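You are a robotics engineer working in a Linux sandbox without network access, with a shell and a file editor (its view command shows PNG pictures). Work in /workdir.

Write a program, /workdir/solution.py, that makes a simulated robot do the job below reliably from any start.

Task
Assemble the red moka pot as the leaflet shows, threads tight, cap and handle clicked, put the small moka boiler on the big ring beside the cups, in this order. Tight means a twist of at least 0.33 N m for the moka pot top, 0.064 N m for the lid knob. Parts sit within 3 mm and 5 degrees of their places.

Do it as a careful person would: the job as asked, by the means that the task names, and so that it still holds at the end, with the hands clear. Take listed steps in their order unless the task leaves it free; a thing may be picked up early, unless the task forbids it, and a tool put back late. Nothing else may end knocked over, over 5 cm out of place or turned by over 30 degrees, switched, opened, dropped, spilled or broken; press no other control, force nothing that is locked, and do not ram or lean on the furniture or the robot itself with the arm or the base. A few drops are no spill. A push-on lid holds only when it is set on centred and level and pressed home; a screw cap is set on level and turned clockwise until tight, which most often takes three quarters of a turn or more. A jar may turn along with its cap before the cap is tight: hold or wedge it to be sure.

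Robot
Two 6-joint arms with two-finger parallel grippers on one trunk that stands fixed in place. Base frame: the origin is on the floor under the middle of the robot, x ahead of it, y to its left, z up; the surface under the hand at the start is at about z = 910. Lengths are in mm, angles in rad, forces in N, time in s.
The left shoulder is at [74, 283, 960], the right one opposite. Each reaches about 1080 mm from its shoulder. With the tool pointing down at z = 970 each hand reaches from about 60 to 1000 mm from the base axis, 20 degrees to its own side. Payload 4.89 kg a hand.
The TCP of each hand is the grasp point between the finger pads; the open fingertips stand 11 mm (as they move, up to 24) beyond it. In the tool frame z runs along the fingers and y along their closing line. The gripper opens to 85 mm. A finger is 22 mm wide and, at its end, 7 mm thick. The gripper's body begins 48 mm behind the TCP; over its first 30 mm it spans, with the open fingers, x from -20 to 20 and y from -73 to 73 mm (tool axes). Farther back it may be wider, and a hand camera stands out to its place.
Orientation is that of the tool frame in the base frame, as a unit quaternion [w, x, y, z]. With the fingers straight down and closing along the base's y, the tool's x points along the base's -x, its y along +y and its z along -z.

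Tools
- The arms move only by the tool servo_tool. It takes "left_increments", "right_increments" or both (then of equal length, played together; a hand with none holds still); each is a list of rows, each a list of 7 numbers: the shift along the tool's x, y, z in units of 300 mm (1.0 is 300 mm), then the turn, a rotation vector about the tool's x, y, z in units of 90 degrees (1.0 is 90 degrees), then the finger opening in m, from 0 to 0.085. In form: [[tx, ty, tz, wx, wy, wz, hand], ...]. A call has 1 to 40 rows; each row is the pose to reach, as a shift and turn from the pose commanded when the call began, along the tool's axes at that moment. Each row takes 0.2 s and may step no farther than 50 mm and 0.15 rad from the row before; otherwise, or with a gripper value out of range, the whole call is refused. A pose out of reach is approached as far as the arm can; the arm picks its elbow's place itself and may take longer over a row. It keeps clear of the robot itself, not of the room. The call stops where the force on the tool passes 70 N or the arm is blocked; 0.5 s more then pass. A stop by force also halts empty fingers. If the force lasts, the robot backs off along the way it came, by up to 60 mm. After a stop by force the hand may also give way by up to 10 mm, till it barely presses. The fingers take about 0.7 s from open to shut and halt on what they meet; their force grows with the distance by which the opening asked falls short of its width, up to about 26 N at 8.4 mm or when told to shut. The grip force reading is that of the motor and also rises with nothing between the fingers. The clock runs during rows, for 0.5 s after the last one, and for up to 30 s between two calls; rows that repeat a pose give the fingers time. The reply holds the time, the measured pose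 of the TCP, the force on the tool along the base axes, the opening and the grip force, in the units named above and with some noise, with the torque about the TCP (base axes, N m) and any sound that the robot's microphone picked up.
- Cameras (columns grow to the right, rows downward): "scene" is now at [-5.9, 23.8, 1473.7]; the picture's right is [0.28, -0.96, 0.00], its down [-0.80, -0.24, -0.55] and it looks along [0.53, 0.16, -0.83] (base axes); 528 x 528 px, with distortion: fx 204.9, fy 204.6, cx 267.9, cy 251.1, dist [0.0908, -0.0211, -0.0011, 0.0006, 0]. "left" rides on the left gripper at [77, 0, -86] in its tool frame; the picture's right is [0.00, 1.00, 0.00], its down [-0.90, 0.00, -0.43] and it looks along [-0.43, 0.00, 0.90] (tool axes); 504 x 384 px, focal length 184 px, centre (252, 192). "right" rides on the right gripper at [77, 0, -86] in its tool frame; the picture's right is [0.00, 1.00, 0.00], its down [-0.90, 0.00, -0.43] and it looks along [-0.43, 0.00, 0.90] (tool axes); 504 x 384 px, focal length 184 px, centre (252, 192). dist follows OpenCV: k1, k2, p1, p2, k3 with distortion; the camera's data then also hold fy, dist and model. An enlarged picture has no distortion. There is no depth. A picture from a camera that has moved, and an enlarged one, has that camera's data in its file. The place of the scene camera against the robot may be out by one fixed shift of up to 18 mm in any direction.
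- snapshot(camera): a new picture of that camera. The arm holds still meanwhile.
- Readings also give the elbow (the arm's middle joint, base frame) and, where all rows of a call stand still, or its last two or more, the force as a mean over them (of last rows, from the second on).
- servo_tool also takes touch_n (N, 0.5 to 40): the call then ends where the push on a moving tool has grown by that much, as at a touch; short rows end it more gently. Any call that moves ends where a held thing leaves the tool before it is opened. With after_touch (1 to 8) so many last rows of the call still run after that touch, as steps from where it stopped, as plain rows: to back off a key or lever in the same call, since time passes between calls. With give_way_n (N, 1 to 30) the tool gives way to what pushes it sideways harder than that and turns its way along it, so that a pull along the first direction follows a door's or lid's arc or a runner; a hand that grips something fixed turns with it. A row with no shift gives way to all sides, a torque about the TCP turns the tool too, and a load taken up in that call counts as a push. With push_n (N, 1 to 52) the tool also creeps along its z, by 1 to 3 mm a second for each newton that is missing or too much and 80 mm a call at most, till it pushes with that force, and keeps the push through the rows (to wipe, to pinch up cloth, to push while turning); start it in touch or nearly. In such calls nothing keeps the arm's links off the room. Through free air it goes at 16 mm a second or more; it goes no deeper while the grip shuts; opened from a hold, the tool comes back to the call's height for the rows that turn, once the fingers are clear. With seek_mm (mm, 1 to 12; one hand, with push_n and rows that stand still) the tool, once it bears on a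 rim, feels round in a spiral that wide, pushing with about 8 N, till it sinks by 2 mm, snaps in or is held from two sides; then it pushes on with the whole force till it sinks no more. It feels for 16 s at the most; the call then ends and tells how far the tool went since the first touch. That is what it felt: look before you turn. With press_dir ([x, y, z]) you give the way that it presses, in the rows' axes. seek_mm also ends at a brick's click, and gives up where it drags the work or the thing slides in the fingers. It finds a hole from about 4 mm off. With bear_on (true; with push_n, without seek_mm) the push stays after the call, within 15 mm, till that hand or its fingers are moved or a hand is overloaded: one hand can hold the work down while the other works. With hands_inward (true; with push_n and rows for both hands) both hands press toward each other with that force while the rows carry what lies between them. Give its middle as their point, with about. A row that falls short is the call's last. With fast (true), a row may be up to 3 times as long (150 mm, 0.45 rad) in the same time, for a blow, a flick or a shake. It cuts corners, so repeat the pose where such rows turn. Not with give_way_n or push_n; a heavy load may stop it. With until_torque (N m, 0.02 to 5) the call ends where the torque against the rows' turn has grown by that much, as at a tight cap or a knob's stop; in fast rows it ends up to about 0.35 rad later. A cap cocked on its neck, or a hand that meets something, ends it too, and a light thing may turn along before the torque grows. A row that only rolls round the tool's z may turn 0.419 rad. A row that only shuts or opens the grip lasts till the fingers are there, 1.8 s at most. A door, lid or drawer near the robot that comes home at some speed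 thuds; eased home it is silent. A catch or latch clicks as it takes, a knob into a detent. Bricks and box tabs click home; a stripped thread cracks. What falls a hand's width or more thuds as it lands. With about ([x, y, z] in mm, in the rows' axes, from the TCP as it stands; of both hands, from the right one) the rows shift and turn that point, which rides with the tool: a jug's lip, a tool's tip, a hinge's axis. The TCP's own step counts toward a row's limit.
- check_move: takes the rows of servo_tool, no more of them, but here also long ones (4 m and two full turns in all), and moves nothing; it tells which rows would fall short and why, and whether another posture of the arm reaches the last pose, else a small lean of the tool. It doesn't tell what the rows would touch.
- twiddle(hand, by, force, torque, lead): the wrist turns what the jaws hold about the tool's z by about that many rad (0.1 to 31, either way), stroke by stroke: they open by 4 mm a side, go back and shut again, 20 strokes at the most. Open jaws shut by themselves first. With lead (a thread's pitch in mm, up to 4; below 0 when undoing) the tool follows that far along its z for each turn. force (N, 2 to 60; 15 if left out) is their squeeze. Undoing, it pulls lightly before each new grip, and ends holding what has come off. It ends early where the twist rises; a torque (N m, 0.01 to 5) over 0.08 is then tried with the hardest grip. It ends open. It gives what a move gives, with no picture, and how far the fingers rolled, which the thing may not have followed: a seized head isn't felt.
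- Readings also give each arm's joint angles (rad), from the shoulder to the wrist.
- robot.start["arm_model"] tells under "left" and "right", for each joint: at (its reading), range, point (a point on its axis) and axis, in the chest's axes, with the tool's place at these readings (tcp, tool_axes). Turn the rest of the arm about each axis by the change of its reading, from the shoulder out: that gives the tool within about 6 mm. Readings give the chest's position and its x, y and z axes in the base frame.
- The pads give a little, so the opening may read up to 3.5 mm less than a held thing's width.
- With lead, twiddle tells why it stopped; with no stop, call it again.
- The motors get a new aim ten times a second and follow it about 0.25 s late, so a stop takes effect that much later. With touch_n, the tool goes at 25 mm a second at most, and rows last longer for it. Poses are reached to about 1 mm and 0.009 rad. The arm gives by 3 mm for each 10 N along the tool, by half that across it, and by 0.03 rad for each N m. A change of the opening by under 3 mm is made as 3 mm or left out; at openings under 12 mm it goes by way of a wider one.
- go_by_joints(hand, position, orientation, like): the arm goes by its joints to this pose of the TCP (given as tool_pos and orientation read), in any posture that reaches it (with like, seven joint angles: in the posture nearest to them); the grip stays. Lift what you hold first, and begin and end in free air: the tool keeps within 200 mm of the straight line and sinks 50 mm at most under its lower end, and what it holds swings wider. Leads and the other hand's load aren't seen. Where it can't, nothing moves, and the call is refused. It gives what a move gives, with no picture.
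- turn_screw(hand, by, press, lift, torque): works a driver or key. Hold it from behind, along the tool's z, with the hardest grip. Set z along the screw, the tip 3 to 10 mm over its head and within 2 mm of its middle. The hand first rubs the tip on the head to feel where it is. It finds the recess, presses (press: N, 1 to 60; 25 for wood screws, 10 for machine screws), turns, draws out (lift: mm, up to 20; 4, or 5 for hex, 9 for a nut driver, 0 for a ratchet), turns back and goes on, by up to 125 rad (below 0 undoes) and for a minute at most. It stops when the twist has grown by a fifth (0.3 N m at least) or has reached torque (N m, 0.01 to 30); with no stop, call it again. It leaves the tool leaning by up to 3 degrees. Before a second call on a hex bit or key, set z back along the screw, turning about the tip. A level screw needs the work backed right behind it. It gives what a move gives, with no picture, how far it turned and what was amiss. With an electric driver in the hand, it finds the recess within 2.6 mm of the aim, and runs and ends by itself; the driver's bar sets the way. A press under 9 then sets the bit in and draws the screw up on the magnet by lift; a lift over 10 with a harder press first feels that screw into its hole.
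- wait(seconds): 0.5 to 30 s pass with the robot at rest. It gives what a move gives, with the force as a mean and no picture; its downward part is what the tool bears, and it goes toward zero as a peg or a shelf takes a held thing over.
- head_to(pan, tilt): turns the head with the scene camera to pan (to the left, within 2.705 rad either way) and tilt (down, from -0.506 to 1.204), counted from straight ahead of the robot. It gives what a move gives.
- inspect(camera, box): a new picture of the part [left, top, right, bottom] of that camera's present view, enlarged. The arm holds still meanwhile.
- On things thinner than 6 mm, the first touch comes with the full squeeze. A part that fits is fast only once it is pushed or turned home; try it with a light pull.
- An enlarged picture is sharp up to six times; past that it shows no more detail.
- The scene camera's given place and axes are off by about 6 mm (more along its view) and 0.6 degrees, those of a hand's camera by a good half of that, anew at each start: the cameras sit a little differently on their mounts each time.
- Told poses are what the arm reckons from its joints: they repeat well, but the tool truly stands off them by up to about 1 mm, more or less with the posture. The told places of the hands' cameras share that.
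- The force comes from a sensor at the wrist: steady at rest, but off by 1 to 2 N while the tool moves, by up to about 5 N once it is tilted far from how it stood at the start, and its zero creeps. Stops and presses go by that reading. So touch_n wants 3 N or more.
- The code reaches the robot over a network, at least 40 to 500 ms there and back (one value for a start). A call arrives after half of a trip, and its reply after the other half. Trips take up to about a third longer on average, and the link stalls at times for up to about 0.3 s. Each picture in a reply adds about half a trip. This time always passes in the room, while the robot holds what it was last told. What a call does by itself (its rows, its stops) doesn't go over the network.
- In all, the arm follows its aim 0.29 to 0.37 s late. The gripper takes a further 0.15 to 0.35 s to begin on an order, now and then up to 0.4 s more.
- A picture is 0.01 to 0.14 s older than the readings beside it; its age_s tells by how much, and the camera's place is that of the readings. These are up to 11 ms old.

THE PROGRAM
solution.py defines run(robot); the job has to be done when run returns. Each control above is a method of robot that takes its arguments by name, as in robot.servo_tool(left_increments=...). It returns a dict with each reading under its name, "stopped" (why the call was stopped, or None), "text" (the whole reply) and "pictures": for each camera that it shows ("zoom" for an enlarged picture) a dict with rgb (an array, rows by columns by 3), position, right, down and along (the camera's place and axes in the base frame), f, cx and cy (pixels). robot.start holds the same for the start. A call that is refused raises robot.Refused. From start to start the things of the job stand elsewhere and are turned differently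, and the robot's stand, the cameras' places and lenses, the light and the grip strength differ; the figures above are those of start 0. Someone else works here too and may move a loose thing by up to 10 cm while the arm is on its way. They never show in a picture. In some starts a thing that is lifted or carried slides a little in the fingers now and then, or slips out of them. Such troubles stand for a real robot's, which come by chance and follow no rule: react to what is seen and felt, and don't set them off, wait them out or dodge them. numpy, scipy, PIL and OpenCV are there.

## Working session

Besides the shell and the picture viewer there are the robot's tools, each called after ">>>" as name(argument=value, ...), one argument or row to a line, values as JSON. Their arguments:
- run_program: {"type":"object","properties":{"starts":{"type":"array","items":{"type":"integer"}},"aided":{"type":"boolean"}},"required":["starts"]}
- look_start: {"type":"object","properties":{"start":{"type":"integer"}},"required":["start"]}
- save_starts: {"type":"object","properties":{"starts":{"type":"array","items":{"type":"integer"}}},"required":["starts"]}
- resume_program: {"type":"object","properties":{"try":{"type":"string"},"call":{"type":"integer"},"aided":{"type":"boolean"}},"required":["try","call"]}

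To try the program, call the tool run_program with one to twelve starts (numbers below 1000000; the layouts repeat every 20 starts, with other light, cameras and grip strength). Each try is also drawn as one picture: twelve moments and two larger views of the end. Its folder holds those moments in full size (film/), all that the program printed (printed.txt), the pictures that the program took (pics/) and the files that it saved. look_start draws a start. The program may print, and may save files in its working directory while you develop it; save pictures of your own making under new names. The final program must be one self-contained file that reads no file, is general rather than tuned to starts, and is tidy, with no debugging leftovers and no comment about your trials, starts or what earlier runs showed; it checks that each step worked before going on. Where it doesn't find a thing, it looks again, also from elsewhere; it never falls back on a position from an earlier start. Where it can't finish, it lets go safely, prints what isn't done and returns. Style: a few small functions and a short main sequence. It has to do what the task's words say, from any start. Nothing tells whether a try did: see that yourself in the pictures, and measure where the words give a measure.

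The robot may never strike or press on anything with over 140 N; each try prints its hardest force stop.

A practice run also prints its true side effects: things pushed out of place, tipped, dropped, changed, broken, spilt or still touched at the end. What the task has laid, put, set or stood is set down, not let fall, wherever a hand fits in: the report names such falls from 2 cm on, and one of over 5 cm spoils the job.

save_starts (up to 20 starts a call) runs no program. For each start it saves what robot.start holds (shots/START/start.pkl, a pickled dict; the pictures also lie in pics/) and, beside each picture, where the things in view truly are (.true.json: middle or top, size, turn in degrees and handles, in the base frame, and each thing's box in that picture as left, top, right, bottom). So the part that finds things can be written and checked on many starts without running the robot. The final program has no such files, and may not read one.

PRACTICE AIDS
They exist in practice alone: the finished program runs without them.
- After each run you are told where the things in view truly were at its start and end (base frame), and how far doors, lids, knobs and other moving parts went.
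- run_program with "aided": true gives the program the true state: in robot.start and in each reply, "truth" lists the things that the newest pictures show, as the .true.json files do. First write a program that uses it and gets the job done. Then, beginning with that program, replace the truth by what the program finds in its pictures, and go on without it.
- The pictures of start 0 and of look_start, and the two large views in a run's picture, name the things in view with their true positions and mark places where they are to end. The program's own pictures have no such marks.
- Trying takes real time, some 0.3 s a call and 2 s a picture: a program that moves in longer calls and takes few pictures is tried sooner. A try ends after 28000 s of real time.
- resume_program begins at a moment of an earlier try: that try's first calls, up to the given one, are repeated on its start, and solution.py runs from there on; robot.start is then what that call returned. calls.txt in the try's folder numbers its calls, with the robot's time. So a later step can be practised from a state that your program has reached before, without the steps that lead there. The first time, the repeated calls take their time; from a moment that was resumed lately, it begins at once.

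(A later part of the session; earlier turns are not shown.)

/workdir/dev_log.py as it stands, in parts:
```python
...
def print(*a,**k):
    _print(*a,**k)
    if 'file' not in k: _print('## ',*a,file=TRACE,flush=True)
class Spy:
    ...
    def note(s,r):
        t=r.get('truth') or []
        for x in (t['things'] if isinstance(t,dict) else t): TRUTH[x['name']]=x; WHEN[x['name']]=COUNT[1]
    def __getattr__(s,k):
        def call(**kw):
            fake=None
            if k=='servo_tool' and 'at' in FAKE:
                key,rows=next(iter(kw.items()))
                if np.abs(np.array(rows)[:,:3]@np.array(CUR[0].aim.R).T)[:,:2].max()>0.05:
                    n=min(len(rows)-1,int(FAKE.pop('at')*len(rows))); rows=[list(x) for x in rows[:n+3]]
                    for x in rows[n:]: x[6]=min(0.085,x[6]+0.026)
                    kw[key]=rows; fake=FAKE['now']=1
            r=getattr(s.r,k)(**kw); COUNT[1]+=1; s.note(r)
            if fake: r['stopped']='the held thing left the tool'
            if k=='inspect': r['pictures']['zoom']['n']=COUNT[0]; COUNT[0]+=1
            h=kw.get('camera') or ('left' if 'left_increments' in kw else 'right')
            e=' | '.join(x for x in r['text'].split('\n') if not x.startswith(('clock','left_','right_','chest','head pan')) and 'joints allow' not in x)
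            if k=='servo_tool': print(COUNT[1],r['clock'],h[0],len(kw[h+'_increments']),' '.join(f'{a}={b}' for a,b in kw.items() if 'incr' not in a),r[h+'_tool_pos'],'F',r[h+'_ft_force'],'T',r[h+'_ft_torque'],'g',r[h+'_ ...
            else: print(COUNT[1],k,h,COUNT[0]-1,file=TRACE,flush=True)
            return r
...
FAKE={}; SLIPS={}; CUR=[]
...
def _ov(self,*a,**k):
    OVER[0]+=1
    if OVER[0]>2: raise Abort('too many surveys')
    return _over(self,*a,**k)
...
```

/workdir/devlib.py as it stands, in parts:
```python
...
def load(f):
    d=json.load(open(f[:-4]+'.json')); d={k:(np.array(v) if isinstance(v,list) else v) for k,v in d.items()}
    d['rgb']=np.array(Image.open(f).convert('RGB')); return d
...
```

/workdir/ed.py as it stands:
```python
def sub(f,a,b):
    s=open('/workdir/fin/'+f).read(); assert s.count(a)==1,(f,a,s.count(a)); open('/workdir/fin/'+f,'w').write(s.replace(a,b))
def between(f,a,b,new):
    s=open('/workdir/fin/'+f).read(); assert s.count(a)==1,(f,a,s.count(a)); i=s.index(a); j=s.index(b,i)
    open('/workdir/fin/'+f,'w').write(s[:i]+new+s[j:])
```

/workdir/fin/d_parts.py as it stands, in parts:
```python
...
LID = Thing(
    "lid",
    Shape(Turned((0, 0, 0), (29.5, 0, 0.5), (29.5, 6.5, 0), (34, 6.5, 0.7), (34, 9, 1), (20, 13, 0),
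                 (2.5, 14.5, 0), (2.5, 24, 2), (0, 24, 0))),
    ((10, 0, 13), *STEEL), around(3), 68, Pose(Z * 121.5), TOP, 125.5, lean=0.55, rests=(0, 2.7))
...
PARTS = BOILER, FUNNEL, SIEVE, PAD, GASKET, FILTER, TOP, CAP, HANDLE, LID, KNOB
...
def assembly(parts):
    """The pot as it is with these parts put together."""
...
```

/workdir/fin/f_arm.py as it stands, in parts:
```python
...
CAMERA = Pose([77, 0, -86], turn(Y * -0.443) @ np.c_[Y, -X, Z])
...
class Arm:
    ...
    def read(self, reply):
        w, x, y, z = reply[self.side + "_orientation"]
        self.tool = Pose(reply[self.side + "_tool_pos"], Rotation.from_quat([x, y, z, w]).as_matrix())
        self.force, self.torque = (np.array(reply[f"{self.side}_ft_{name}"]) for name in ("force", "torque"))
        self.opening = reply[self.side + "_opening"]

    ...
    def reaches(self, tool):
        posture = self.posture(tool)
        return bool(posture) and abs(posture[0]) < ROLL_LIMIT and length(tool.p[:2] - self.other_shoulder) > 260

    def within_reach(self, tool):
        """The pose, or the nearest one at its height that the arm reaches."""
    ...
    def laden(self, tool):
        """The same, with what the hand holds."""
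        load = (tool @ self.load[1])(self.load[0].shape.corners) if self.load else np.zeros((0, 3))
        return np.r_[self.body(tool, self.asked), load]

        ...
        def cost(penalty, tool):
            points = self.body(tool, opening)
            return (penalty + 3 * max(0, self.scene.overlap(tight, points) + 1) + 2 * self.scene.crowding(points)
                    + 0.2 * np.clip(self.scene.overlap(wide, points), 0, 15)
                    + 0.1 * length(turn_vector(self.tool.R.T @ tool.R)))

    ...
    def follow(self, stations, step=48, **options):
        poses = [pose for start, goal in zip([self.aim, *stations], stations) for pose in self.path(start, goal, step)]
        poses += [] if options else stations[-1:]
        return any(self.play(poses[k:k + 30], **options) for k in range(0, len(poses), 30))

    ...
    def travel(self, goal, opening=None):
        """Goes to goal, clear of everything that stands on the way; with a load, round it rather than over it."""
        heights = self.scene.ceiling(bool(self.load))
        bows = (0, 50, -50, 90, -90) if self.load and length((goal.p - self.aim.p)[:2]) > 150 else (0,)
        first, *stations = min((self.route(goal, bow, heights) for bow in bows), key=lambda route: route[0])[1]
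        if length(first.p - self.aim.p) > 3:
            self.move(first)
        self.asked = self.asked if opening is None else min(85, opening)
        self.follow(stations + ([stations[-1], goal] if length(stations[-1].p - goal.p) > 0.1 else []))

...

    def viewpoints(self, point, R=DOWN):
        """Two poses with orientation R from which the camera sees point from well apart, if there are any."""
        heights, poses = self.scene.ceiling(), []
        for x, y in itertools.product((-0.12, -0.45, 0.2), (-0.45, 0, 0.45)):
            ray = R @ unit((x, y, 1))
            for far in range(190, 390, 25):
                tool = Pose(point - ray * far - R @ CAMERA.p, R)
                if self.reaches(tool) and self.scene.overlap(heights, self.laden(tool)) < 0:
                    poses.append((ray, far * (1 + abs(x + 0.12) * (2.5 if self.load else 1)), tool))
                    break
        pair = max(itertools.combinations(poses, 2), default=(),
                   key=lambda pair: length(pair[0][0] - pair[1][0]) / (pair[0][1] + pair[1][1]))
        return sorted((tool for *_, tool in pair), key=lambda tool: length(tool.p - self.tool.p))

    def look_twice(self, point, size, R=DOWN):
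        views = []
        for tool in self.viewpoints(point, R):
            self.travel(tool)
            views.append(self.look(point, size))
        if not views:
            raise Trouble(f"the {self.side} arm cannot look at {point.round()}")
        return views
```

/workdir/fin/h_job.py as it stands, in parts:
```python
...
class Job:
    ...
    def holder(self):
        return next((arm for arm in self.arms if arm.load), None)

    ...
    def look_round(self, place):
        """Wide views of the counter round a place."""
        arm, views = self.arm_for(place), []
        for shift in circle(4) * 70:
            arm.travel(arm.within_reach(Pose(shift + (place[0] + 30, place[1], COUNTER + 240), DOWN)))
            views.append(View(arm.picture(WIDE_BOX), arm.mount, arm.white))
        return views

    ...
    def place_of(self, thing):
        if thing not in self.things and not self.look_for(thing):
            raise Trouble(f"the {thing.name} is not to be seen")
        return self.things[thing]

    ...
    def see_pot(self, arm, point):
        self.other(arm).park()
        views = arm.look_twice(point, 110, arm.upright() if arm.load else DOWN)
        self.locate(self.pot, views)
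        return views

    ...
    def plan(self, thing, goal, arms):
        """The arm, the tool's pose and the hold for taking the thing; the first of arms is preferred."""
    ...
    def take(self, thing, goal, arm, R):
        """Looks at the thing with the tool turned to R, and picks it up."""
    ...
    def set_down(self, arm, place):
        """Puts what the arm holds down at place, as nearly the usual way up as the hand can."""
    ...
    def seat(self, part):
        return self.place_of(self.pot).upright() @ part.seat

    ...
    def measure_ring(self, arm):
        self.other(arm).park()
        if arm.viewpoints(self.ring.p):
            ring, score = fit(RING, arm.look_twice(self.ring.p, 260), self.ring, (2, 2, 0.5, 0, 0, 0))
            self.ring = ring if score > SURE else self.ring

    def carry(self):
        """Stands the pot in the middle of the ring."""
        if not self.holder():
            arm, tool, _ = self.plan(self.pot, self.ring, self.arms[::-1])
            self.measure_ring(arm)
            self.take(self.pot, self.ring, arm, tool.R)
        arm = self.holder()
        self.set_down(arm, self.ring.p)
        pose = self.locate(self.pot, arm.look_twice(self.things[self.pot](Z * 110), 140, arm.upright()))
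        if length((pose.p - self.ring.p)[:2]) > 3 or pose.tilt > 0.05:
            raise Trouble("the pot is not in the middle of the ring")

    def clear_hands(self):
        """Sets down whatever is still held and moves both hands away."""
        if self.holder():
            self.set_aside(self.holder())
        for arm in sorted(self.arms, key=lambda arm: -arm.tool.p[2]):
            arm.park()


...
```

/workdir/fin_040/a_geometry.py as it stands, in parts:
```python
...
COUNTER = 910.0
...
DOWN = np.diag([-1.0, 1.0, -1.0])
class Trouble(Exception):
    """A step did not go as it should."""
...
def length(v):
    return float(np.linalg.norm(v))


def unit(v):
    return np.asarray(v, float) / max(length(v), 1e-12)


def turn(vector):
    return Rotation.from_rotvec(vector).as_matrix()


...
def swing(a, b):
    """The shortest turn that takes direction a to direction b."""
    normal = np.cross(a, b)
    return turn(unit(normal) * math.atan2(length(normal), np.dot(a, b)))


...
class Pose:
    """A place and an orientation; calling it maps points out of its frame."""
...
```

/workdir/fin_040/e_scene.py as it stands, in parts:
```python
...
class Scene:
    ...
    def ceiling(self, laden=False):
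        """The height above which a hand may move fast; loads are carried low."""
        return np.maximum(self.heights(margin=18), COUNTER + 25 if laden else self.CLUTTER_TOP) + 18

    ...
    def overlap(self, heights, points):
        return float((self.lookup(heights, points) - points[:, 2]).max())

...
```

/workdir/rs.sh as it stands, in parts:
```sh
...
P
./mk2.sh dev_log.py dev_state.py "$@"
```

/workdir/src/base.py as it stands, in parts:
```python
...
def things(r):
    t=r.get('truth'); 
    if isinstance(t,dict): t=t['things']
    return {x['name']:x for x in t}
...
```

View /workdir/runs/041_start18/film.png

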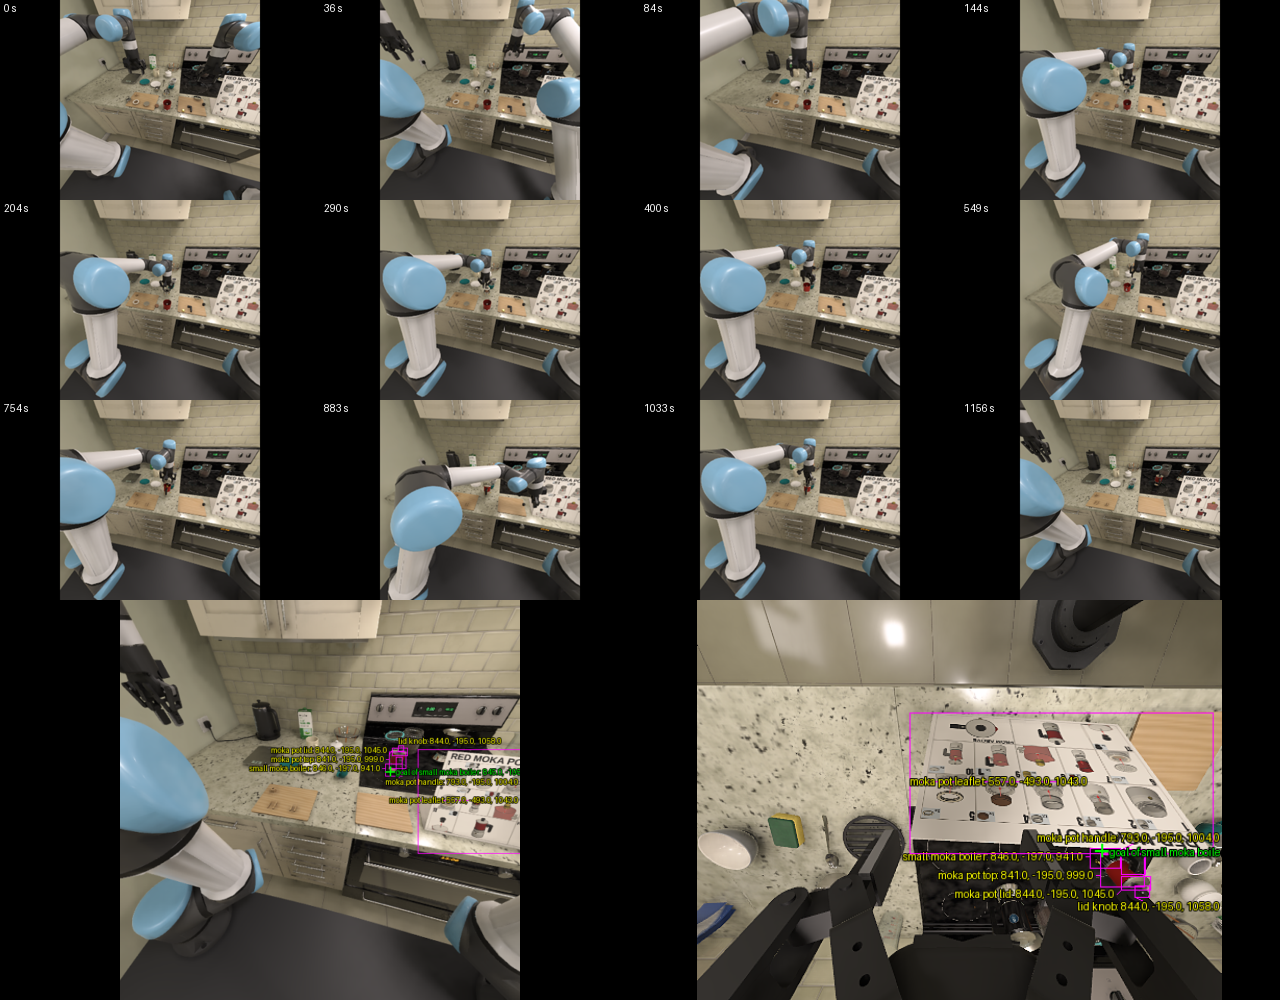

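```bash
cd /workdir; export OMP_NUM_THREADS=1 OPENBLAS_NUM_THREADS=1; python3 - <<'E'
from ed import *
sub('h_job.py','''            arm.travel(arm.within_reach(Pose(shift + (place[0] + 30, place[1], COUNTER + 240), DOWN)))
''','''            tool = arm.within_reach(Pose(shift + (place[0] + 30, place[1], COUNTER + 240), DOWN))
            arm.travel(arm.within_reach(tool + Z * max(0, self.scene.overlap(self.scene.ceiling(), arm.laden(tool)))))
''')
between('f_arm.py','    def viewpoints','    def look_twice','''    def sightlines(self, point, R):
        """Free poses with orientation R from which the camera sees point, each with its ray and a cost."""
        heights = self.scene.ceiling()
        for x, y in itertools.product((-0.12, -0.45, 0.2), (-0.45, 0, 0.45)):
            ray = R @ unit((x, y, 1))
            for far in range(190, 390, 25):
                tool = Pose(point - ray * far - R @ CAMERA.p, R)
                if self.reaches(tool) and self.scene.overlap(heights, self.laden(tool)) < 0:
                    yield ray, far * (1 + abs(x + 0.12) * (2.5 if self.load else 1)), tool
                    break

    def viewpoints(self, point, R=DOWN):
        """Two poses that see point from well apart, if there are any; the tool leans outward from R if need be."""
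        outward, lines = unit((point - self.base) * (1, 1, 0)), []
        for lean in 0, 0.3, 0.6:
            if len(lines) < 3:
                lines += self.sightlines(point, swing(-Z, lean * outward - Z) @ R)
        pair = max(itertools.combinations(lines, 2), default=(),
                   key=lambda pair: length(pair[0][0] - pair[1][0]) / (pair[0][1] + pair[1][1]))
        return sorted((tool for *_, tool in pair), key=lambda tool: length(tool.p - self.tool.p))

''')
between('h_job.py','    def carry(self)','    def clear_hands','''    def on_ring(self):
        pose = self.place_of(self.pot)
        return length((pose(LID.seat.p) - self.ring.p)[:2]) < 2.5 and pose.tilt < 0.05

    def carry(self):
        """Stands the pot in the middle of the ring."""
        if not self.holder() and not self.on_ring():
            arm, tool, _ = self.plan(self.pot, self.ring, self.arms[::-1])
            self.measure_ring(arm)
            self.take(self.pot, self.ring, arm, tool.R)
        if self.holder():
            self.set_down(self.holder(), self.ring.p)
        self.right.other = None
        pose = None

''')
E
grep -n "def on_ring" -A22 fin/h_job.py | head -5
```

```text
420:    def on_ring(self):
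421-        pose = self.place_of(self.pot)
422-        return length((pose(LID.seat.p) - self.ring.p)[:2]) < 2.5 and pose.tilt < 0.05
423-
424-    def carry(self):
```

```bash
cd /workdir; export OMP_NUM_THREADS=1 OPENBLAS_NUM_THREADS=1; python3 - <<'E'
from ed import *
between('h_job.py','    def carry(self)','    def clear_hands','''    def carry(self):
        """Stands the pot in the middle of the ring."""
        arm = self.holder() or self.right
        if not arm.load and not self.on_ring():
            arm, tool, _ = self.plan(self.pot, self.ring, self.arms[::-1])
            self.measure_ring(arm)
            self.take(self.pot, self.ring, arm, tool.R)
        if arm.load:
            self.set_down(arm, self.ring.p)
        self.see_pot(arm, self.things[self.pot](Z * 110))
        if not self.on_ring():
            raise Trouble("the pot is not in the middle of the ring")

''')
s=open('dev_log.py').read()
s=s.replace("""        for x in (t['things'] if isinstance(t,dict) else t): TRUTH[x['name']]=x; WHEN[x['name']]=COUNT[1]""","""        for x in (t['things'] if isinstance(t,dict) else t):
            o=TRUTH.get(x['name'])
            if o and 'leaflet' in x['name'] and (o['centre'],o['yaw'])!=(x['centre'],x['yaw']): print('MOVED',x['name'],x['centre'],x['yaw'],'calls',WHEN[x['name']],COUNT[1])
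            TRUTH[x['name']]=x; WHEN[x['name']]=COUNT[1]""")
open('dev_log.py','w').write(s)
E
cat > t_vp.py <<'E'
from off import *
class R: start={f'{s}_{k}':v for s in('left','right') for k,v in dict(orientation=[0,0,1,0],tool_pos=[800,-300,1100],ft_force=[0,0,0],ft_torque=[0,0,0],opening=77).items()}
for ring in ([895,-345],[895,-145],[845,-145],[695,-295]):
    j=Job(R); pot=assembly(PARTS); j.things[pot]=Pose([*ring,912],turn(Z*math.pi))
    for z in (110,0):
        print(ring,z,[(t.p.round(),round(math.degrees(math.pi-t.tilt))) for t in j.right.viewpoints(np.array([*ring,912+z]))])
E
python3 t_vp.py; cat > dev_slip.py <<'E'
_w=[ {'funnel':0.93,'top':0.3,'pot':0.5}, {'sieve':0.5,'cap':0.9,'lid':0.9}, {'coffee pad':0.5,'gasket':0.9,'knob':0.5}, {'filter disc':0.5,'handle':0.5,'knob':0.95}]
E
grep -n "^_travel" -A8 dev_log.py | head -12
```

```text
[895, -345] 110 [(array([ 924., -270., 1123.]), 17), (array([ 925., -425., 1119.]), 17)]
[895, -345] 0 [(array([ 862., -235., 1071.]), 0), (array([ 862., -455., 1071.]), 0)]
[895, -145] 110 [(array([ 927., -231., 1113.]), 17), (array([ 863.,  -72., 1119.]), 17)]
[895, -145] 0 [(array([ 901., -267., 1063.]), 17), (array([ 833.,  -57., 1046.]), 17)]
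[845, -145] 110 [(array([ 877., -231., 1113.]), 17), (array([ 875.,  -77., 1127.]), 17)]
[845, -145] 0 [(array([ 930., -231., 1016.]), 17), (array([ 784.,  -58., 1047.]), 17)]
[695, -295] 110 [(array([ 751., -373., 1108.]), 0), (array([ 751., -217., 1108.]), 0)]
[695, -295] 0 [(array([ 811., -382., 1019.]), 0), (array([ 743., -187., 1066.]), 0)]
78:_travel=Arm.travel
79-def _tv(self,goal,*a,**k):
80-    CUR[:]=[self]
81-    if self.load and self.load[0].name in SLIPS and length((goal.p-self.aim.p)[:2])>30:
82-        FAKE['at']=SLIPS.pop(self.load[0].name)
83-    try: _travel(self,goal,*a,**k)
84-    finally: FAKE.pop('at',0)
85-Arm.travel=_tv
86-def traced(cls,name):
```

```bash
cd /workdir; python3 - <<'E'
from ed import *
sub('f_arm.py','''        self.follow(stations + ([stations[-1], goal] if length(stations[-1].p - goal.p) > 0.1 else []))''',
'''        stations += [stations[-1], goal] if length(stations[-1].p - goal.p) > 0.1 else []
        self.follow(stations, 20 if self.load else 48)''')
E
cat > dev_slip.py <<'E'

_run2=run
def run(robot):
    r=np.random.default_rng(int(robot.start['pictures']['scene']['rgb'].sum())%100000)
    names=['funnel','sieve','coffee pad','gasket','filter disc','top','cap','handle','lid','knob']
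    for n in r.choice(names,3,replace=False): SLIPS[str(n)]=float(r.choice([0.3,0.6,0.8,0.9,0.97]))
    print('fake',SLIPS)
    _run2(robot)
E
python3 - <<'E'
s=open('/workdir/dev_log.py').read()
s=s.replace("if OVER[0]>2:","if OVER[0]>3:")
s=s.replace("n=min(len(rows)-1,int(FAKE.pop('at')*len(rows)))","n=min(len(rows)-1,36,int(FAKE.pop('at')*len(rows)))")
open('/workdir/dev_log.py','w').write(s)
E
./mk2.sh dev_log.py dev_slip.py; python3 -c "import ast;ast.parse(open('solution.py').read())"; awk 'length>120' fin/*.py; python3 - <<'E'
import pickle,glob
d=pickle.load(open(glob.glob('/workdir/shots/*/start.pkl')[0],'rb')); print(d['pictures'].keys())
E
```

```text
dict_keys(['scene', 'right', 'left'])
```

>>> run_program(
  starts=[21,22,23,25,26,27,54,49],
  aided=true,
)

```text
start 21: the program ran to its end; ended at 1450 s after 763 calls; force stops 0; side effects: none; picture: runs/042_start21/film.png
truly, at the start (base frame, mm): small moka boiler middle [525.0, -33.0, 939.0], turned -124.0 degrees; moka pot funnel middle [578.0, 275.0, 936.0], turned -32.0 degrees; sieve insert middle [532.0, 366.0, 918.0], turned 29.0 degrees; coffee pad middle [335.0, 5.0, 916.0], turned -176.0 degrees; rubber gasket middle [395.0, 225.0, 929.0], turned -90.0 degrees; filter disc middle [395.0, 125.0, 928.0], turned -90.0 degrees; moka pot lid middle [585.0, -303.0, 924.0], turned -58.0 degrees; moka pot top middle [521.0, -150.0, 956.0], turned -136.0 degrees; splash cap middle [439.0, -17.0, 918.0], turned 95.0 degrees; moka pot handle middle [390.0, -257.0, 926.0], turned -88.0 degrees; lid knob middle [388.0, -36.0, 920.0], turned -80.0 degrees; big ring beside the cups top [745.0, -345.0, 912.0], turned -90.0 degrees; long beech board middle [440.0, 175.0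, 924.0], turned -90.0 degrees; short beech board middle [443.0, -270.0, 914.0], turned -88.0 degrees; espresso cup middle [645.0, -70.0, 938.0], turned 150.0 degrees
truly, at the end (base frame, mm): small moka boiler middle [531.0, -35.0, 939.0], turned 81.0 degrees; moka pot funnel middle [529.0, -34.0, 944.0], turned 172.0 degrees; sieve insert middle [529.0, -35.0, 958.0], turned 51.0 degrees; coffee pad middle [529.0, -35.0, 959.0], turned -8.0 degrees; rubber gasket middle [528.0, -35.0, 970.0], turned 109.0 degrees; filter disc middle [529.0, -34.0, 972.0], turned -170.0 degrees; moka pot lid middle [582.0, -84.0, 921.0], turned 23.0 degrees; moka pot top middle [524.0, -35.0, 997.0], turned -179.0 degrees; splash cap middle [528.0, -35.0, 1020.0], turned 117.0 degrees; moka pot handle middle [476.0, -35.0, 1002.0], turned -180.0 degrees; lid knob middle [388.0, -36.0, 920.0], turned -80.0 degrees; big ring beside the cups top [745.0, -345.0, 912.0], turned -90.0 degrees; moka pot leaflet middle [453.0, -635.0, 1043.0], turned -95.0 degrees; espresso maker lid middle [910.0, -628.0, 1080.0], turned to -0.0 degrees (shut 0.0, open 108.0)
truly, parts that move: swing-top jar lid turns from 0 (shut) to 192 (open) degrees: 192 at the start, 192 to 192 on the way, 192 at the end; front left ring knob turns from 0 (shut) to 285 (open) degrees: 0 at the start, 0 to 0 on the way, 0 at the end; rear left ring knob turns from 0 (shut) to 285 (open) degrees: 0 at the start, 0 to 0 on the way, 0 at the end; espresso maker lid turns from 0 (shut) to 108 (open) degrees: -0 at the start, -0 to -0 on the way, -0 at the end; kitchen scale tare button slides from 0 (shut) to 2 (open) mm: -0 at the start, -0 to -0 on the way, -0 at the end; top cutlery unit drawer slides from 0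 (shut) to 475 (open) mm: 0 at the start, 0 to 0 on the way, 0 at the end; pantry cupboard drawer slides from 0 (shut) to 475 (open) mm: 0 at the start, 0 to 0 on the way, 0 at the end; oven mode dial turns from 0 (shut) to 270 (open) degrees: 0 at the start, 0 to 0 on the way, 0 at the end
fake {'lid': 0.6, 'cap': 0.97, 'sieve': 0.3}
slip sieve [476. 377. 982.] fake
Trouble: the thing has slipped out of the fingers
Trouble: the sieve has to be taken anew
Trouble: the sieve has to be taken anew
Trouble: the sieve has to be taken anew
Trouble: the sieve has to be taken anew
slip coffee pad [335.   5. 925.] REAL
Trouble: the thing has slipped out of the fingers
slip cap [ 528.  -34. 1049.] fake
Trouble: the thing has slipped out of the fingers
slip lid [ 559.  -75. 1066.] fake
Trouble: the thing has slipped out of the fingers
Trouble: the lid is not where it was seen
Trouble: the lid is not where it was seen
Trouble: the lid is not where it was seen
Trouble: the lid is not where it was seen
Trouble: the lid is not where it was seen
Not done: fitting the lid, fitting the knob, standing the pot on the ring
real 1673 cpu 327

start 22: the program ran to its end; ended at 599 s after 317 calls; force stops 0; side effects: none; picture: runs/042_start22/film.png
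truly, at the start (base frame, mm): small moka boiler middle [513.0, 126.0, 939.0], turned -82.0 degrees; moka pot funnel middle [435.0, 513.0, 936.0], turned -70.0 degrees; sieve insert middle [575.0, 263.0, 918.0], turned -94.0 degrees; coffee pad middle [388.0, 40.0, 916.0], turned 127.0 degrees; rubber gasket middle [390.0, 406.0, 929.0], turned -94.0 degrees; filter disc middle [383.0, 306.0, 928.0], turned -94.0 degrees; moka pot lid middle [333.0, -205.0, 928.0], turned 177.0 degrees; moka pot top middle [547.0, -39.0, 955.0], turned -3.0 degrees; splash cap middle [351.0, -36.0, 926.0], turned 104.0 degrees; moka pot handle middle [387.0, -111.0, 926.0], turned -90.0 degrees; lid knob middle [569.0, -133.0, 920.0], turned -120.0 degrees; big ring beside the cups top [745.0, -195.0, 912.0], turned -90.0 degrees; short beech board middle [440.0, -125.0, 914.0], turned -90.0 degrees; long beech board middle [431.0, 353.0, 924.0], turned -94.0 degrees; saucer middle [680.0, 260.0, 918.0], turned -90.0 degrees; saucer middle [700.0, 400.0, 918.0], turned -90.0 degrees
truly, at the end (base frame, mm): small moka boiler middle [513.0, 126.0, 939.0], turned -82.0 degrees; moka pot funnel middle [515.0, 126.0, 944.0], turned 31.0 degrees; sieve insert middle [532.0, 171.0, 932.0], turned -88.0 degrees; coffee pad middle [388.0, 40.0, 916.0], turned 127.0 degrees; rubber gasket middle [390.0, 406.0, 929.0], turned -94.0 degrees; filter disc middle [383.0, 306.0, 928.0], turned -94.0 degrees; moka pot lid middle [333.0, -205.0, 928.0], turned 177.0 degrees; moka pot top middle [547.0, -39.0, 955.0], turned -3.0 degrees; splash cap middle [351.0, -36.0, 926.0], turned 104.0 degrees; moka pot handle middle [387.0, -111.0, 926.0], turned -90.0 degrees; big ring beside the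 cups top [745.0, -195.0, 912.0], turned -90.0 degrees; short beech board middle [440.0, -125.0, 914.0], turned -90.0 degrees; oven mode dial middle [325.0, -230.0, 802.0], turned to 0.0 degrees (shut 0.0, open 270.0); espresso cup middle [645.0, 80.0, 938.0], turned 150.0 degrees; moka pot leaflet middle [447.0, -516.0, 1043.0], turned -100.0 degrees; espresso cup middle [750.0, 70.0, 938.0], turned 110.0 degrees
truly, parts that move: kitchen scale tare button slides from 0 (shut) to 2 (open) mm: -0 at the start, -0 to -0 on the way, -0 at the end; espresso maker lid turns from 0 (shut) to 108 (open) degrees: -0 at the start, -0 to -0 on the way, -0 at the end; swing-top jar lid turns from 0 (shut) to 192 (open) degrees: 192 at the start, 192 to 192 on the way, 192 at the end; rear left ring knob turns from 0 (shut) to 285 (open) degrees: 0 at the start, 0 to 0 on the way, 0 at the end; pantry cupboard drawer slides from 0 (shut) to 475 (open) mm: 0 at the start, 0 to 0 on the way, 0 at the end; top cutlery unit drawer slides from 0 (shut) to 475 (open) mm: 0 at the start, 0 to 0 on the way, 0 at the end; oven mode dial turns from 0 (shut) to 270 (open) degrees: 0 at the start, 0 to 0 on the way, 0 at the end; swing-top jar clasp turns from 0 (shut) to 75 (open) degrees: 33 at the start, 33 to 33 on the way, 33 at the end
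fake {'sieve': 0.6, 'funnel': 0.8, 'top': 0.97}
slip funnel [515. 125. 991.] fake
Trouble: the thing has slipped out of the fingers
slip sieve [ 516.  125. 1003.] fake
Trouble: the thing has slipped out of the fingers
Trouble: the sieve is not to be seen
Trouble: the sieve is not to be seen
abort too many surveys
real 1011 cpu 245

start 23: the program ran to its end; ended at 1191 s after 706 calls; force stops 0; side effects: none; picture: runs/042_start23/film.png
truly, at the start (base frame, mm): small moka boiler middle [486.0, 10.0, 939.0], turned 173.0 degrees; moka pot funnel middle [425.0, 434.0, 944.0], turned 101.0 degrees; sieve insert middle [375.0, 166.0, 923.0], turned 140.0 degrees; coffee pad middle [567.0, 326.0, 916.0], turned 0.0 degrees; rubber gasket middle [380.0, 361.0, 929.0], turned -89.0 degrees; filter disc middle [382.0, 261.0, 928.0], turned -89.0 degrees; moka pot lid middle [579.0, -249.0, 924.0], turned -90.0 degrees; moka pot top middle [392.0, -249.0, 958.0], turned -101.0 degrees; splash cap middle [345.0, -20.0, 918.0], turned -31.0 degrees; moka pot handle middle [387.0, -161.0, 926.0], turned -90.0 degrees; lid knob middle [417.0, -109.0, 928.0], turned -163.0 degrees; big ring beside the cups top [745.0, -245.0, 912.0], turned -90.0 degrees; saucer middle [680.0, 210.0, 918.0], turned -90.0 degrees; long beech board middle [426.0, 313.0, 924.0], turned -89.0 degrees; saucer middle [700.0, 350.0, 918.0], turned -90.0 degrees; short beech board middle [440.0, -175.0, 914.0], turned -90.0 degrees
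truly, at the end (base frame, mm): small moka boiler middle [744.0, -247.0, 941.0], turned -11.0 degrees; moka pot funnel middle [744.0, -245.0, 946.0], turned -83.0 degrees; sieve insert middle [744.0, -245.0, 960.0], turned -105.0 degrees; coffee pad middle [745.0, -245.0, 961.0], turned -6.0 degrees; rubber gasket middle [744.0, -246.0, 972.0], turned 86.0 degrees; filter disc middle [743.0, -246.0, 974.0], turned -176.0 degrees; moka pot lid middle [745.0, -245.0, 1045.0], turned 11.0 degrees; moka pot top middle [740.0, -245.0, 999.0], turned -180.0 degrees; moka pot handle middle [692.0, -245.0, 1004.0], turned 180.0 degrees; lid knob middle [745.0, -245.0, 1058.0], turned -73.0 degrees; big ring beside the cups top [745.0, -245.0, 912.0], turned -90.0 degrees; moka pot leaflet middle [455.0, -537.0, 1043.0], turned -99.0 degrees
truly, parts that move: espresso maker lid turns from 0 (shut) to 108 (open) degrees: -0 at the start, -0 to -0 on the way, -0 at the end; swing-top jar lid turns from 0 (shut) to 192 (open) degrees: 192 at the start, 192 to 192 on the way, 192 at the end; rear left ring knob turns from 0 (shut) to 285 (open) degrees: 0 at the start, 0 to 0 on the way, 0 at the end; front left ring knob turns from 0 (shut) to 285 (open) degrees: 0 at the start, 0 to 0 on the way, 0 at the end; kitchen scale tare button slides from 0 (shut) to 2 (open) mm: -0 at the start, -0 to -0 on the way, -0 at the end; pantry cupboard drawer slides from 0 (shut) to 475 (open) mm: 0 at the start, 0 to 0 on the way, 0 at the end; top cutlery unit drawer slides from 0 (shut) to 475 (open) mm: 0 at the start, 0 to 0 on the way, 0 at the end; oven mode dial turns from 0 (shut) to 270 (open) degrees: 0 at the start, 0 to 0 on the way, 0 at the end
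fake {'filter disc': 0.3, 'lid': 0.97, 'knob': 0.6}
slip coffee pad [567. 326. 924.] REAL
Trouble: the thing has slipped out of the fingers
slip filter disc [428. 148. 969.] fake
Trouble: the thing has slipped out of the fingers
slip lid [ 488.   10. 1064.] fake
Trouble: the thing has slipped out of the fingers
slip knob [ 473.  -14. 1087.] fake
Trouble: the thing has slipped out of the fingers
The moka pot is assembled and stands on the ring.
real 1559 cpu 211

start 25: the program ran to its end; ended at 1031 s after 560 calls; force stops 0; side effects: none; picture: runs/042_start25/film.png
truly, at the start (base frame, mm): small moka boiler middle [415.0, 10.0, 939.0], turned -165.0 degrees; moka pot funnel middle [507.0, 121.0, 936.0], turned 11.0 degrees; sieve insert middle [401.0, 115.0, 918.0], turned 29.0 degrees; coffee pad middle [312.0, 64.0, 916.0], turned 49.0 degrees; rubber gasket middle [355.0, 349.0, 929.0], turned -95.0 degrees; filter disc middle [345.0, 250.0, 928.0], turned -95.0 degrees; moka pot lid middle [537.0, -219.0, 924.0], turned 15.0 degrees; moka pot top middle [403.0, -236.0, 958.0], turned 18.0 degrees; splash cap middle [370.0, -67.0, 926.0], turned -158.0 degrees; moka pot handle middle [337.0, -161.0, 926.0], turned -90.0 degrees; lid knob middle [313.0, -27.0, 920.0], turned 154.0 degrees; big ring beside the cups top [695.0, -245.0, 912.0], turned -90.0 degrees; saucer middle [630.0, 210.0, 918.0], turned -90.0 degrees; espresso cup middle [595.0, 30.0, 938.0], turned 150.0 degrees; long beech board middle [395.0, 295.0, 924.0], turned -95.0 degrees; teaspoon middle [680.0, 125.0, 917.0], turned 5.0 degrees
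truly, at the end (base frame, mm): small moka boiler middle [419.0, 10.0, 939.0], turned -165.0 degrees; moka pot funnel middle [419.0, 8.0, 944.0], turned 10.0 degrees; sieve insert middle [418.0, 9.0, 958.0], turned 100.0 degrees; coffee pad middle [417.0, 9.0, 959.0], turned 145.0 degrees; rubber gasket middle [418.0, 9.0, 970.0], turned -97.0 degrees; filter disc middle [418.0, 8.0, 972.0], turned -99.0 degrees; moka pot lid middle [537.0, -219.0, 924.0], turned 15.0 degrees; moka pot top middle [415.0, 8.0, 997.0], turned 180.0 degrees; splash cap middle [416.0, 26.0, 989.0], turned -172.0 degrees; moka pot handle middle [337.0, -161.0, 926.0], turned -90.0 degrees; lid knob middle [313.0, -27.0, 920.0], turned 154.0 degrees; big ring beside the cups top [695.0, -245.0, 912.0], turned -90.0 degrees; moka pot leaflet middle [396.0, -575.0, 1043.0], turned -97.0 degrees; espresso maker lid middle [860.0, -528.0, 1080.0], turned to -0.0 degrees (shut 0.0, open 108.0); kitchen scale tare button middle [614.0, 485.0, 929.0], slid to -0.0 (shut 0.0, open 2.0)
truly, parts that move: kitchen scale tare button slides from 0 (shut) to 2 (open) mm: -0 at the start, -0 to -0 on the way, -0 at the end; espresso maker lid turns from 0 (shut) to 108 (open) degrees: -0 at the start, -0 to -0 on the way, -0 at the end; swing-top jar lid turns from 0 (shut) to 192 (open) degrees: 192 at the start, 192 to 192 on the way, 192 at the end; front left ring knob turns from 0 (shut) to 285 (open) degrees: 0 at the start, 0 to 0 on the way, 0 at the end; rear left ring knob turns from 0 (shut) to 285 (open) degrees: 0 at the start, 0 to 0 on the way, 0 at the end; timer dial turns from 0 (shut) to 300 (open) degrees: 0 at the start, 0 to 0 on the way, 0 at the end; swing-top jar clasp turns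 from 0 (shut) to 75 (open) degrees: 33 at the start, 33 to 33 on the way, 33 at the end; top cutlery unit drawer slides from 0 (shut) to 475 (open) mm: 0 at the start, 0 to 0 on the way, 0 at the end
fake {'coffee pad': 0.6, 'cap': 0.8, 'top': 0.97}
slip coffee pad [ 416.    8. 1005.] fake
Trouble: the thing has slipped out of the fingers
slip top [418.   6. 997.] fake
Trouble: the thing has slipped out of the fingers
slip cap [ 420.    8. 1047.] fake
Trouble: the thing has slipped out of the fingers
Trouble: the cap is not to be seen
Trouble: the fingers land on something
Trouble: the cap is not where it was seen
Trouble: the cap is not to be seen
Trouble: the fingers land on something
Not done: fitting the cap, fitting the handle, fitting the lid, fitting the knob, standing the pot on the ring
real 1336 cpu 211

start 26: the program ran to its end; ended at 554 s after 297 calls; force stops 0; side effects: none; picture: runs/042_start26/film.png
truly, at the start (base frame, mm): small moka boiler middle [498.0, 85.0, 939.0], turned -84.0 degrees; moka pot funnel middle [563.0, 314.0, 944.0], turned 90.0 degrees; sieve insert middle [548.0, 170.0, 918.0], turned -141.0 degrees; coffee pad middle [464.0, 169.0, 916.0], turned 121.0 degrees; rubber gasket middle [429.0, 410.0, 929.0], turned -87.0 degrees; filter disc middle [434.0, 310.0, 928.0], turned -87.0 degrees; moka pot lid middle [532.0, -177.0, 927.0], turned -119.0 degrees; moka pot top middle [521.0, -15.0, 955.0], turned 38.0 degrees; splash cap middle [428.0, 26.0, 918.0], turned -14.0 degrees; moka pot handle middle [375.0, -91.0, 926.0], turned -97.0 degrees; lid knob middle [341.0, 93.0, 920.0], turned 46.0 degrees; big ring beside the cups top [745.0, -195.0, 912.0], turned -90.0 degrees; long beech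 board middle [476.0, 362.0, 924.0], turned -87.0 degrees; short beech board middle [425.0, -112.0, 914.0], turned -97.0 degrees; saucer middle [680.0, 260.0, 918.0], turned -90.0 degrees; saucer middle [700.0, 400.0, 918.0], turned -90.0 degrees
truly, at the end (base frame, mm): small moka boiler middle [498.0, 85.0, 939.0], turned -84.0 degrees; moka pot funnel middle [499.0, 85.0, 944.0], turned 90.0 degrees; sieve insert middle [499.0, 85.0, 958.0], turned -79.0 degrees; coffee pad middle [499.0, 84.0, 959.0], turned 170.0 degrees; rubber gasket middle [499.0, 84.0, 970.0], turned -87.0 degrees; filter disc middle [446.0, 200.0, 912.0], turned 63.0 degrees; moka pot lid middle [532.0, -177.0, 927.0], turned -119.0 degrees; moka pot top middle [521.0, -15.0, 955.0], turned 38.0 degrees; splash cap middle [428.0, 26.0, 918.0], turned -14.0 degrees; moka pot handle middle [375.0, -91.0, 926.0], turned -97.0 degrees; lid knob middle [341.0, 93.0, 920.0], turned 46.0 degrees; big ring beside the cups top [745.0, -195.0, 912.0], turned -90.0 degrees; moka pot leaflet middle [447.0, -472.0, 1043.0], turned -98.0 degrees; long beech board middle [476.0, 362.0, 924.0], turned -87.0 degrees
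truly, parts that move: espresso maker lid turns from 0 (shut) to 108 (open) degrees: -0 at the start, -0 to -0 on the way, -0 at the end; swing-top jar lid turns from 0 (shut) to 192 (open) degrees: 192 at the start, 192 to 192 on the way, 192 at the end; timer dial turns from 0 (shut) to 300 (open) degrees: 0 at the start, 0 to 0 on the way, 0 at the end; kitchen scale tare button slides from 0 (shut) to 2 (open) mm: -0 at the start, -0 to -0 on the way, -0 at the end; top cutlery unit drawer slides from 0 (shut) to 475 (open) mm: 0 at the start, 0 to 0 on the way, 0 at the end; pantry cupboard drawer slides from 0 (shut) to 475 (open) mm: 0 at the start, 0 to 0 on the way, 0 at the end
fake {'coffee pad': 0.97, 'top': 0.3, 'filter disc': 0.8}
slip coffee pad [499.  85. 996.] fake
Trouble: the thing has slipped out of the fingers
slip filter disc [ 497.   95. 1002.] fake
Trouble: the thing has slipped out of the fingers
Trouble: the fingers do not close on the thing as they should
Trouble: the fingers do not close on the thing as they should
Trouble: the fingers do not close on the thing as they should
Trouble: the fingers do not close on the thing as they should
Trouble: the fingers do not close on the thing as they should
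Not done: fitting the filter disc, fitting the top, fitting the cap, fitting the handle, fitting the lid, fitting the knob, standing the pot on the ring
real 874 cpu 152

start 27: the program ran to its end; ended at 1328 s after 669 calls; force stops 0; side effects: none; picture: runs/042_start27/film.png
truly, at the start (base frame, mm): small moka boiler middle [522.0, 27.0, 939.0], turned -73.0 degrees; moka pot funnel middle [599.0, 203.0, 936.0], turned -42.0 degrees; sieve insert middle [569.0, 116.0, 924.0], turned -89.0 degrees; coffee pad middle [544.0, 347.0, 924.0], turned -110.0 degrees; rubber gasket middle [422.0, 304.0, 929.0], turned -89.0 degrees; filter disc middle [423.0, 204.0, 928.0], turned -89.0 degrees; moka pot lid middle [389.0, -279.0, 929.0], turned 87.0 degrees; moka pot top middle [635.0, -168.0, 953.0], turned -61.0 degrees; splash cap middle [391.0, 27.0, 918.0], turned -40.0 degrees; moka pot handle middle [437.0, -211.0, 926.0], turned -90.0 degrees; lid knob middle [407.0, -46.0, 920.0], turned -58.0 degrees; big ring beside the cups top [795.0, -295.0, 912.0], turned -90.0 degrees; long beech board middle [467.0, 255.0, 924.0], turned -89.0 degrees; saucer middle [730.0, 160.0, 918.0], turned -90.0 degrees; saucer middle [750.0, 300.0, 918.0], turned -90.0 degrees; short beech board middle [490.0, -225.0, 914.0], turned -90.0 degrees
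truly, at the end (base frame, mm): small moka boiler middle [794.0, -297.0, 941.0], turned -33.0 degrees; moka pot funnel middle [796.0, -295.0, 946.0], turned 10.0 degrees; sieve insert middle [796.0, -295.0, 960.0], turned 29.0 degrees; coffee pad middle [796.0, -295.0, 961.0], turned -65.0 degrees; rubber gasket middle [796.0, -295.0, 972.0], turned -49.0 degrees; filter disc middle [796.0, -295.0, 974.0], turned -81.0 degrees; moka pot lid middle [794.0, -295.0, 1045.0], turned 77.0 degrees; moka pot top middle [791.0, -295.0, 999.0], turned -180.0 degrees; splash cap middle [795.0, -295.0, 1022.0], turned -80.0 degrees; moka pot handle middle [743.0, -295.0, 1004.0], turned 180.0 degrees; lid knob middle [794.0, -295.0, 1058.0], turned -98.0 degrees; big ring beside the cups top [795.0, -295.0, 912.0], turned -90.0 degrees; moka pot leaflet middle [504.0, -577.0, 1043.0], turned -95.0 degrees
truly, parts that move: swing-top jar lid turns from 0 (shut) to 192 (open) degrees: 192 at the start, 192 to 192 on the way, 192 at the end; rear left ring knob turns from 0 (shut) to 285 (open) degrees: 0 at the start, 0 to 0 on the way, 0 at the end; espresso maker lid turns from 0 (shut) to 108 (open) degrees: -0 at the start, -0 to -0 on the way, -0 at the end; kitchen scale tare button slides from 0 (shut) to 2 (open) mm: -0 at the start, -0 to -0 on the way, -0 at the end; top cutlery unit drawer slides from 0 (shut) to 475 (open) mm: 0 at the start, 0 to 0 on the way, 0 at the end; pantry cupboard drawer slides from 0 (shut) to 475 (open) mm: 0 at the start, 0 to 0 on the way, 0 at the end; oven mode dial turns from 0 (shut) to 270 (open) degrees: 0 at the start, 0 to 0 on the way, 0 at the end; oven temperature dial turns from 0 (shut) to 260 (open) degrees: 0 at the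 start, 0 to 0 on the way, 0 at the end
fake {'funnel': 0.97, 'cap': 0.97, 'coffee pad': 0.97}
slip funnel [526.  28. 988.] fake
Trouble: the thing has slipped out of the fingers
slip coffee pad [526.  27. 997.] fake
Trouble: the thing has slipped out of the fingers
slip filter disc [463. 138. 966.] REAL
Trouble: the thing has slipped out of the fingers
Trouble: the fingers do not close on the thing as they should
slip filter disc [464. 174. 953.] REAL
Trouble: the thing has slipped out of the fingers
slip cap [ 526.   26. 1049.] fake
Trouble: the thing has slipped out of the fingers
The moka pot is assembled and stands on the ring.
real 1628 cpu 201

start 54: the program ran to its end; ended at 503 s after 281 calls; force stops 0; side effects: none; picture: runs/042_start54/film.png
truly, at the start (base frame, mm): small moka boiler middle [661.0, -44.0, 939.0], turned -133.0 degrees; moka pot funnel middle [725.0, 257.0, 936.0], turned 125.0 degrees; sieve insert middle [638.0, 376.0, 918.0], turned -163.0 degrees; coffee pad middle [616.0, -180.0, 924.0], turned -96.0 degrees; rubber gasket middle [543.0, 220.0, 929.0], turned -93.0 degrees; filter disc middle [538.0, 120.0, 928.0], turned -93.0 degrees; moka pot lid middle [690.0, -327.0, 930.0], turned -35.0 degrees; moka pot top middle [537.0, -81.0, 950.0], turned -37.0 degrees; splash cap middle [533.0, -188.0, 926.0], turned -55.0 degrees; moka pot handle middle [550.0, -262.0, 926.0], turned -91.0 degrees; lid knob middle [564.0, -381.0, 928.0], turned -169.0 degrees; big ring beside the cups top [895.0, -345.0, 912.0], turned -90.0 degrees; short beech board middle [602.0, -277.0, 914.0], turned -91.0 degrees; oven mode dial middle [475.0, -380.0, 802.0], turned to 0.0 degrees (shut 0.0, open 270.0);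 long beech board middle [585.0, 167.0, 924.0], turned -93.0 degrees; moka pot leaflet middle [602.0, -636.0, 1043.0], turned -99.0 degrees
truly, at the end (base frame, mm): small moka boiler middle [661.0, -44.0, 939.0], turned -133.0 degrees; moka pot funnel middle [662.0, -45.0, 944.0], turned 125.0 degrees; sieve insert middle [648.0, 227.0, 938.0], turned -163.0 degrees; coffee pad middle [616.0, -180.0, 924.0], turned -96.0 degrees; rubber gasket middle [543.0, 220.0, 929.0], turned -93.0 degrees; filter disc middle [538.0, 120.0, 928.0], turned -93.0 degrees; moka pot lid middle [690.0, -327.0, 930.0], turned -35.0 degrees; moka pot top middle [537.0, -81.0, 950.0], turned -37.0 degrees; splash cap middle [533.0, -188.0, 926.0], turned -55.0 degrees; moka pot handle middle [550.0, -262.0, 926.0], turned -91.0 degrees; lid knob middle [564.0, -381.0, 928.0], turned -169.0 degrees; big ring beside the cups top [895.0, -345.0, 912.0], turned -90.0 degrees; moka pot leaflet middle [602.0, -636.0, 1043.0], turned -99.0 degrees
truly, parts that move: oven mode dial turns from 0 (shut) to 270 (open) degrees: 0 at the start, 0 to 0 on the way, 0 at the end; top cutlery unit drawer slides from 0 (shut) to 475 (open) mm: 0 at the start, 0 to 0 on the way, 0 at the end; swing-top jar lid turns from 0 (shut) to 192 (open) degrees: 192 at the start, 192 to 192 on the way, 192 at the end; kitchen scale tare button slides from 0 (shut) to 2 (open) mm: -0 at the start, -0 to -0 on the way, -0 at the end; pantry cupboard drawer slides from 0 (shut) to 475 (open) mm: 0 at the start, 0 to 0 on the way, 0 at the end; oven temperature dial turns from 0 (shut) to 260 (open) degrees: 0 at the start, 0 to 0 on the way, 0 at the end
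fake {'sieve': 0.3, 'top': 0.9, 'handle': 0.3}
slip sieve [648. 198. 959.] fake
Trouble: the thing has slipped out of the fingers
Trouble: the sieve is not where it was seen
Trouble: the sieve is not where it was seen
Trouble: the left arm cannot look at [ 426. -430.  934.]
Trouble: the sieve is not where it was seen
Trouble: the sieve is not where it was seen
Not done: fitting the sieve, fitting the coffee pad, fitting the gasket, fitting the filter disc, fitting the top, fitting the cap, fitting the handle, fitting the lid, fitting the knob, standing the pot on the ring
real 906 cpu 206

start 49: the program ran to its end; ended at 663 s after 357 calls; force stops 0; side effects: none; picture: runs/042_start49/film.png
truly, at the start (base frame, mm): small moka boiler middle [606.0, 157.0, 939.0], turned -89.0 degrees; moka pot funnel middle [669.0, 511.0, 936.0], turned -82.0 degrees; sieve insert middle [638.0, 352.0, 926.0], turned 17.0 degrees; coffee pad middle [494.0, 201.0, 916.0], turned -83.0 degrees; rubber gasket middle [495.0, 425.0, 929.0], turned -90.0 degrees; filter disc middle [495.0, 325.0, 928.0], turned -90.0 degrees; moka pot lid middle [489.0, 124.0, 922.0], turned 91.0 degrees; moka pot top middle [673.0, 26.0, 956.0], turned 169.0 degrees; splash cap middle [464.0, 59.0, 918.0], turned -99.0 degrees; moka pot handle middle [506.0, -64.0, 926.0], turned -91.0 degrees; lid knob middle [571.0, 77.0, 920.0], turned 88.0 degrees; big ring beside the cups top [845.0, -145.0, 912.0], turned -90.0 degrees; short beech board middle [558.0, -79.0, 914.0], turned -91.0 degrees; long beech board middle [540.0, 375.0, 924.0], turned -90.0 degrees; oven mode dial middle [425.0, -180.0, 802.0], turned to 0.0 degrees (shut 0.0, open 270.0)
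truly, at the end (base frame, mm): small moka boiler middle [605.0, 158.0, 939.0], turned -89.0 degrees; moka pot funnel middle [607.0, 158.0, 944.0], turned -81.0 degrees; sieve insert middle [607.0, 158.0, 958.0], turned -1.0 degrees; coffee pad middle [607.0, 158.0, 959.0], turned -12.0 degrees; rubber gasket middle [607.0, 159.0, 970.0], turned -88.0 degrees; filter disc middle [606.0, 159.0, 973.0], turned -39.0 degrees; moka pot lid middle [489.0, 124.0, 922.0], turned 91.0 degrees; moka pot top middle [622.0, 72.0, 942.0], turned -157.0 degrees; splash cap middle [464.0, 59.0, 918.0], turned -99.0 degrees; moka pot handle middle [507.0, -65.0, 926.0], turned -92.0 degrees; lid knob middle [571.0, 77.0, 920.0], turned 88.0 degrees; big ring beside the cups top [845.0, -145.0, 912.0], turned -90.0 degrees; moka pot leaflet middle [558.0, -454.0, 1043.0], turned -98.0 degrees; long beech board middle [540.0, 375.0, 924.0], turned -90.0 degrees
truly, parts that move: oven mode dial turns from 0 (shut) to 270 (open) degrees: 0 at the start, 0 to 0 on the way, 0 at the end; swing-top jar lid turns from 0 (shut) to 192 (open) degrees: 192 at the start, 192 to 192 on the way, 192 at the end; espresso maker lid turns from 0 (shut) to 108 (open) degrees: -0 at the start, -0 to -0 on the way, -0 at the end; kitchen scale tare button slides from 0 (shut) to 2 (open) mm: -0 at the start, -0 to -0 on the way, -0 at the end; top cutlery unit drawer slides from 0 (shut) to 475 (open) mm: 0 at the start, 0 to 0 on the way, 0 at the end; pantry cupboard drawer slides from 0 (shut) to 475 (open) mm: 0 at the start, 0 to 0 on the way, 0 at the end
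fake {'cap': 0.9, 'filter disc': 0.97, 'top': 0.6}
slip filter disc [ 608.  156. 1006.] fake
Trouble: the thing has slipped out of the fingers
slip top [ 609.  157. 1008.] fake
Trouble: the thing has slipped out of the fingers
Trouble: the top is out of reach
Trouble: the top is out of reach
Trouble: the top is out of reach
Trouble: the top is out of reach
Trouble: the top is out of reach
Not done: fitting the top, fitting the cap, fitting the handle, fitting the lid, fitting the knob, standing the pot on the ring
real 1108 cpu 305
```

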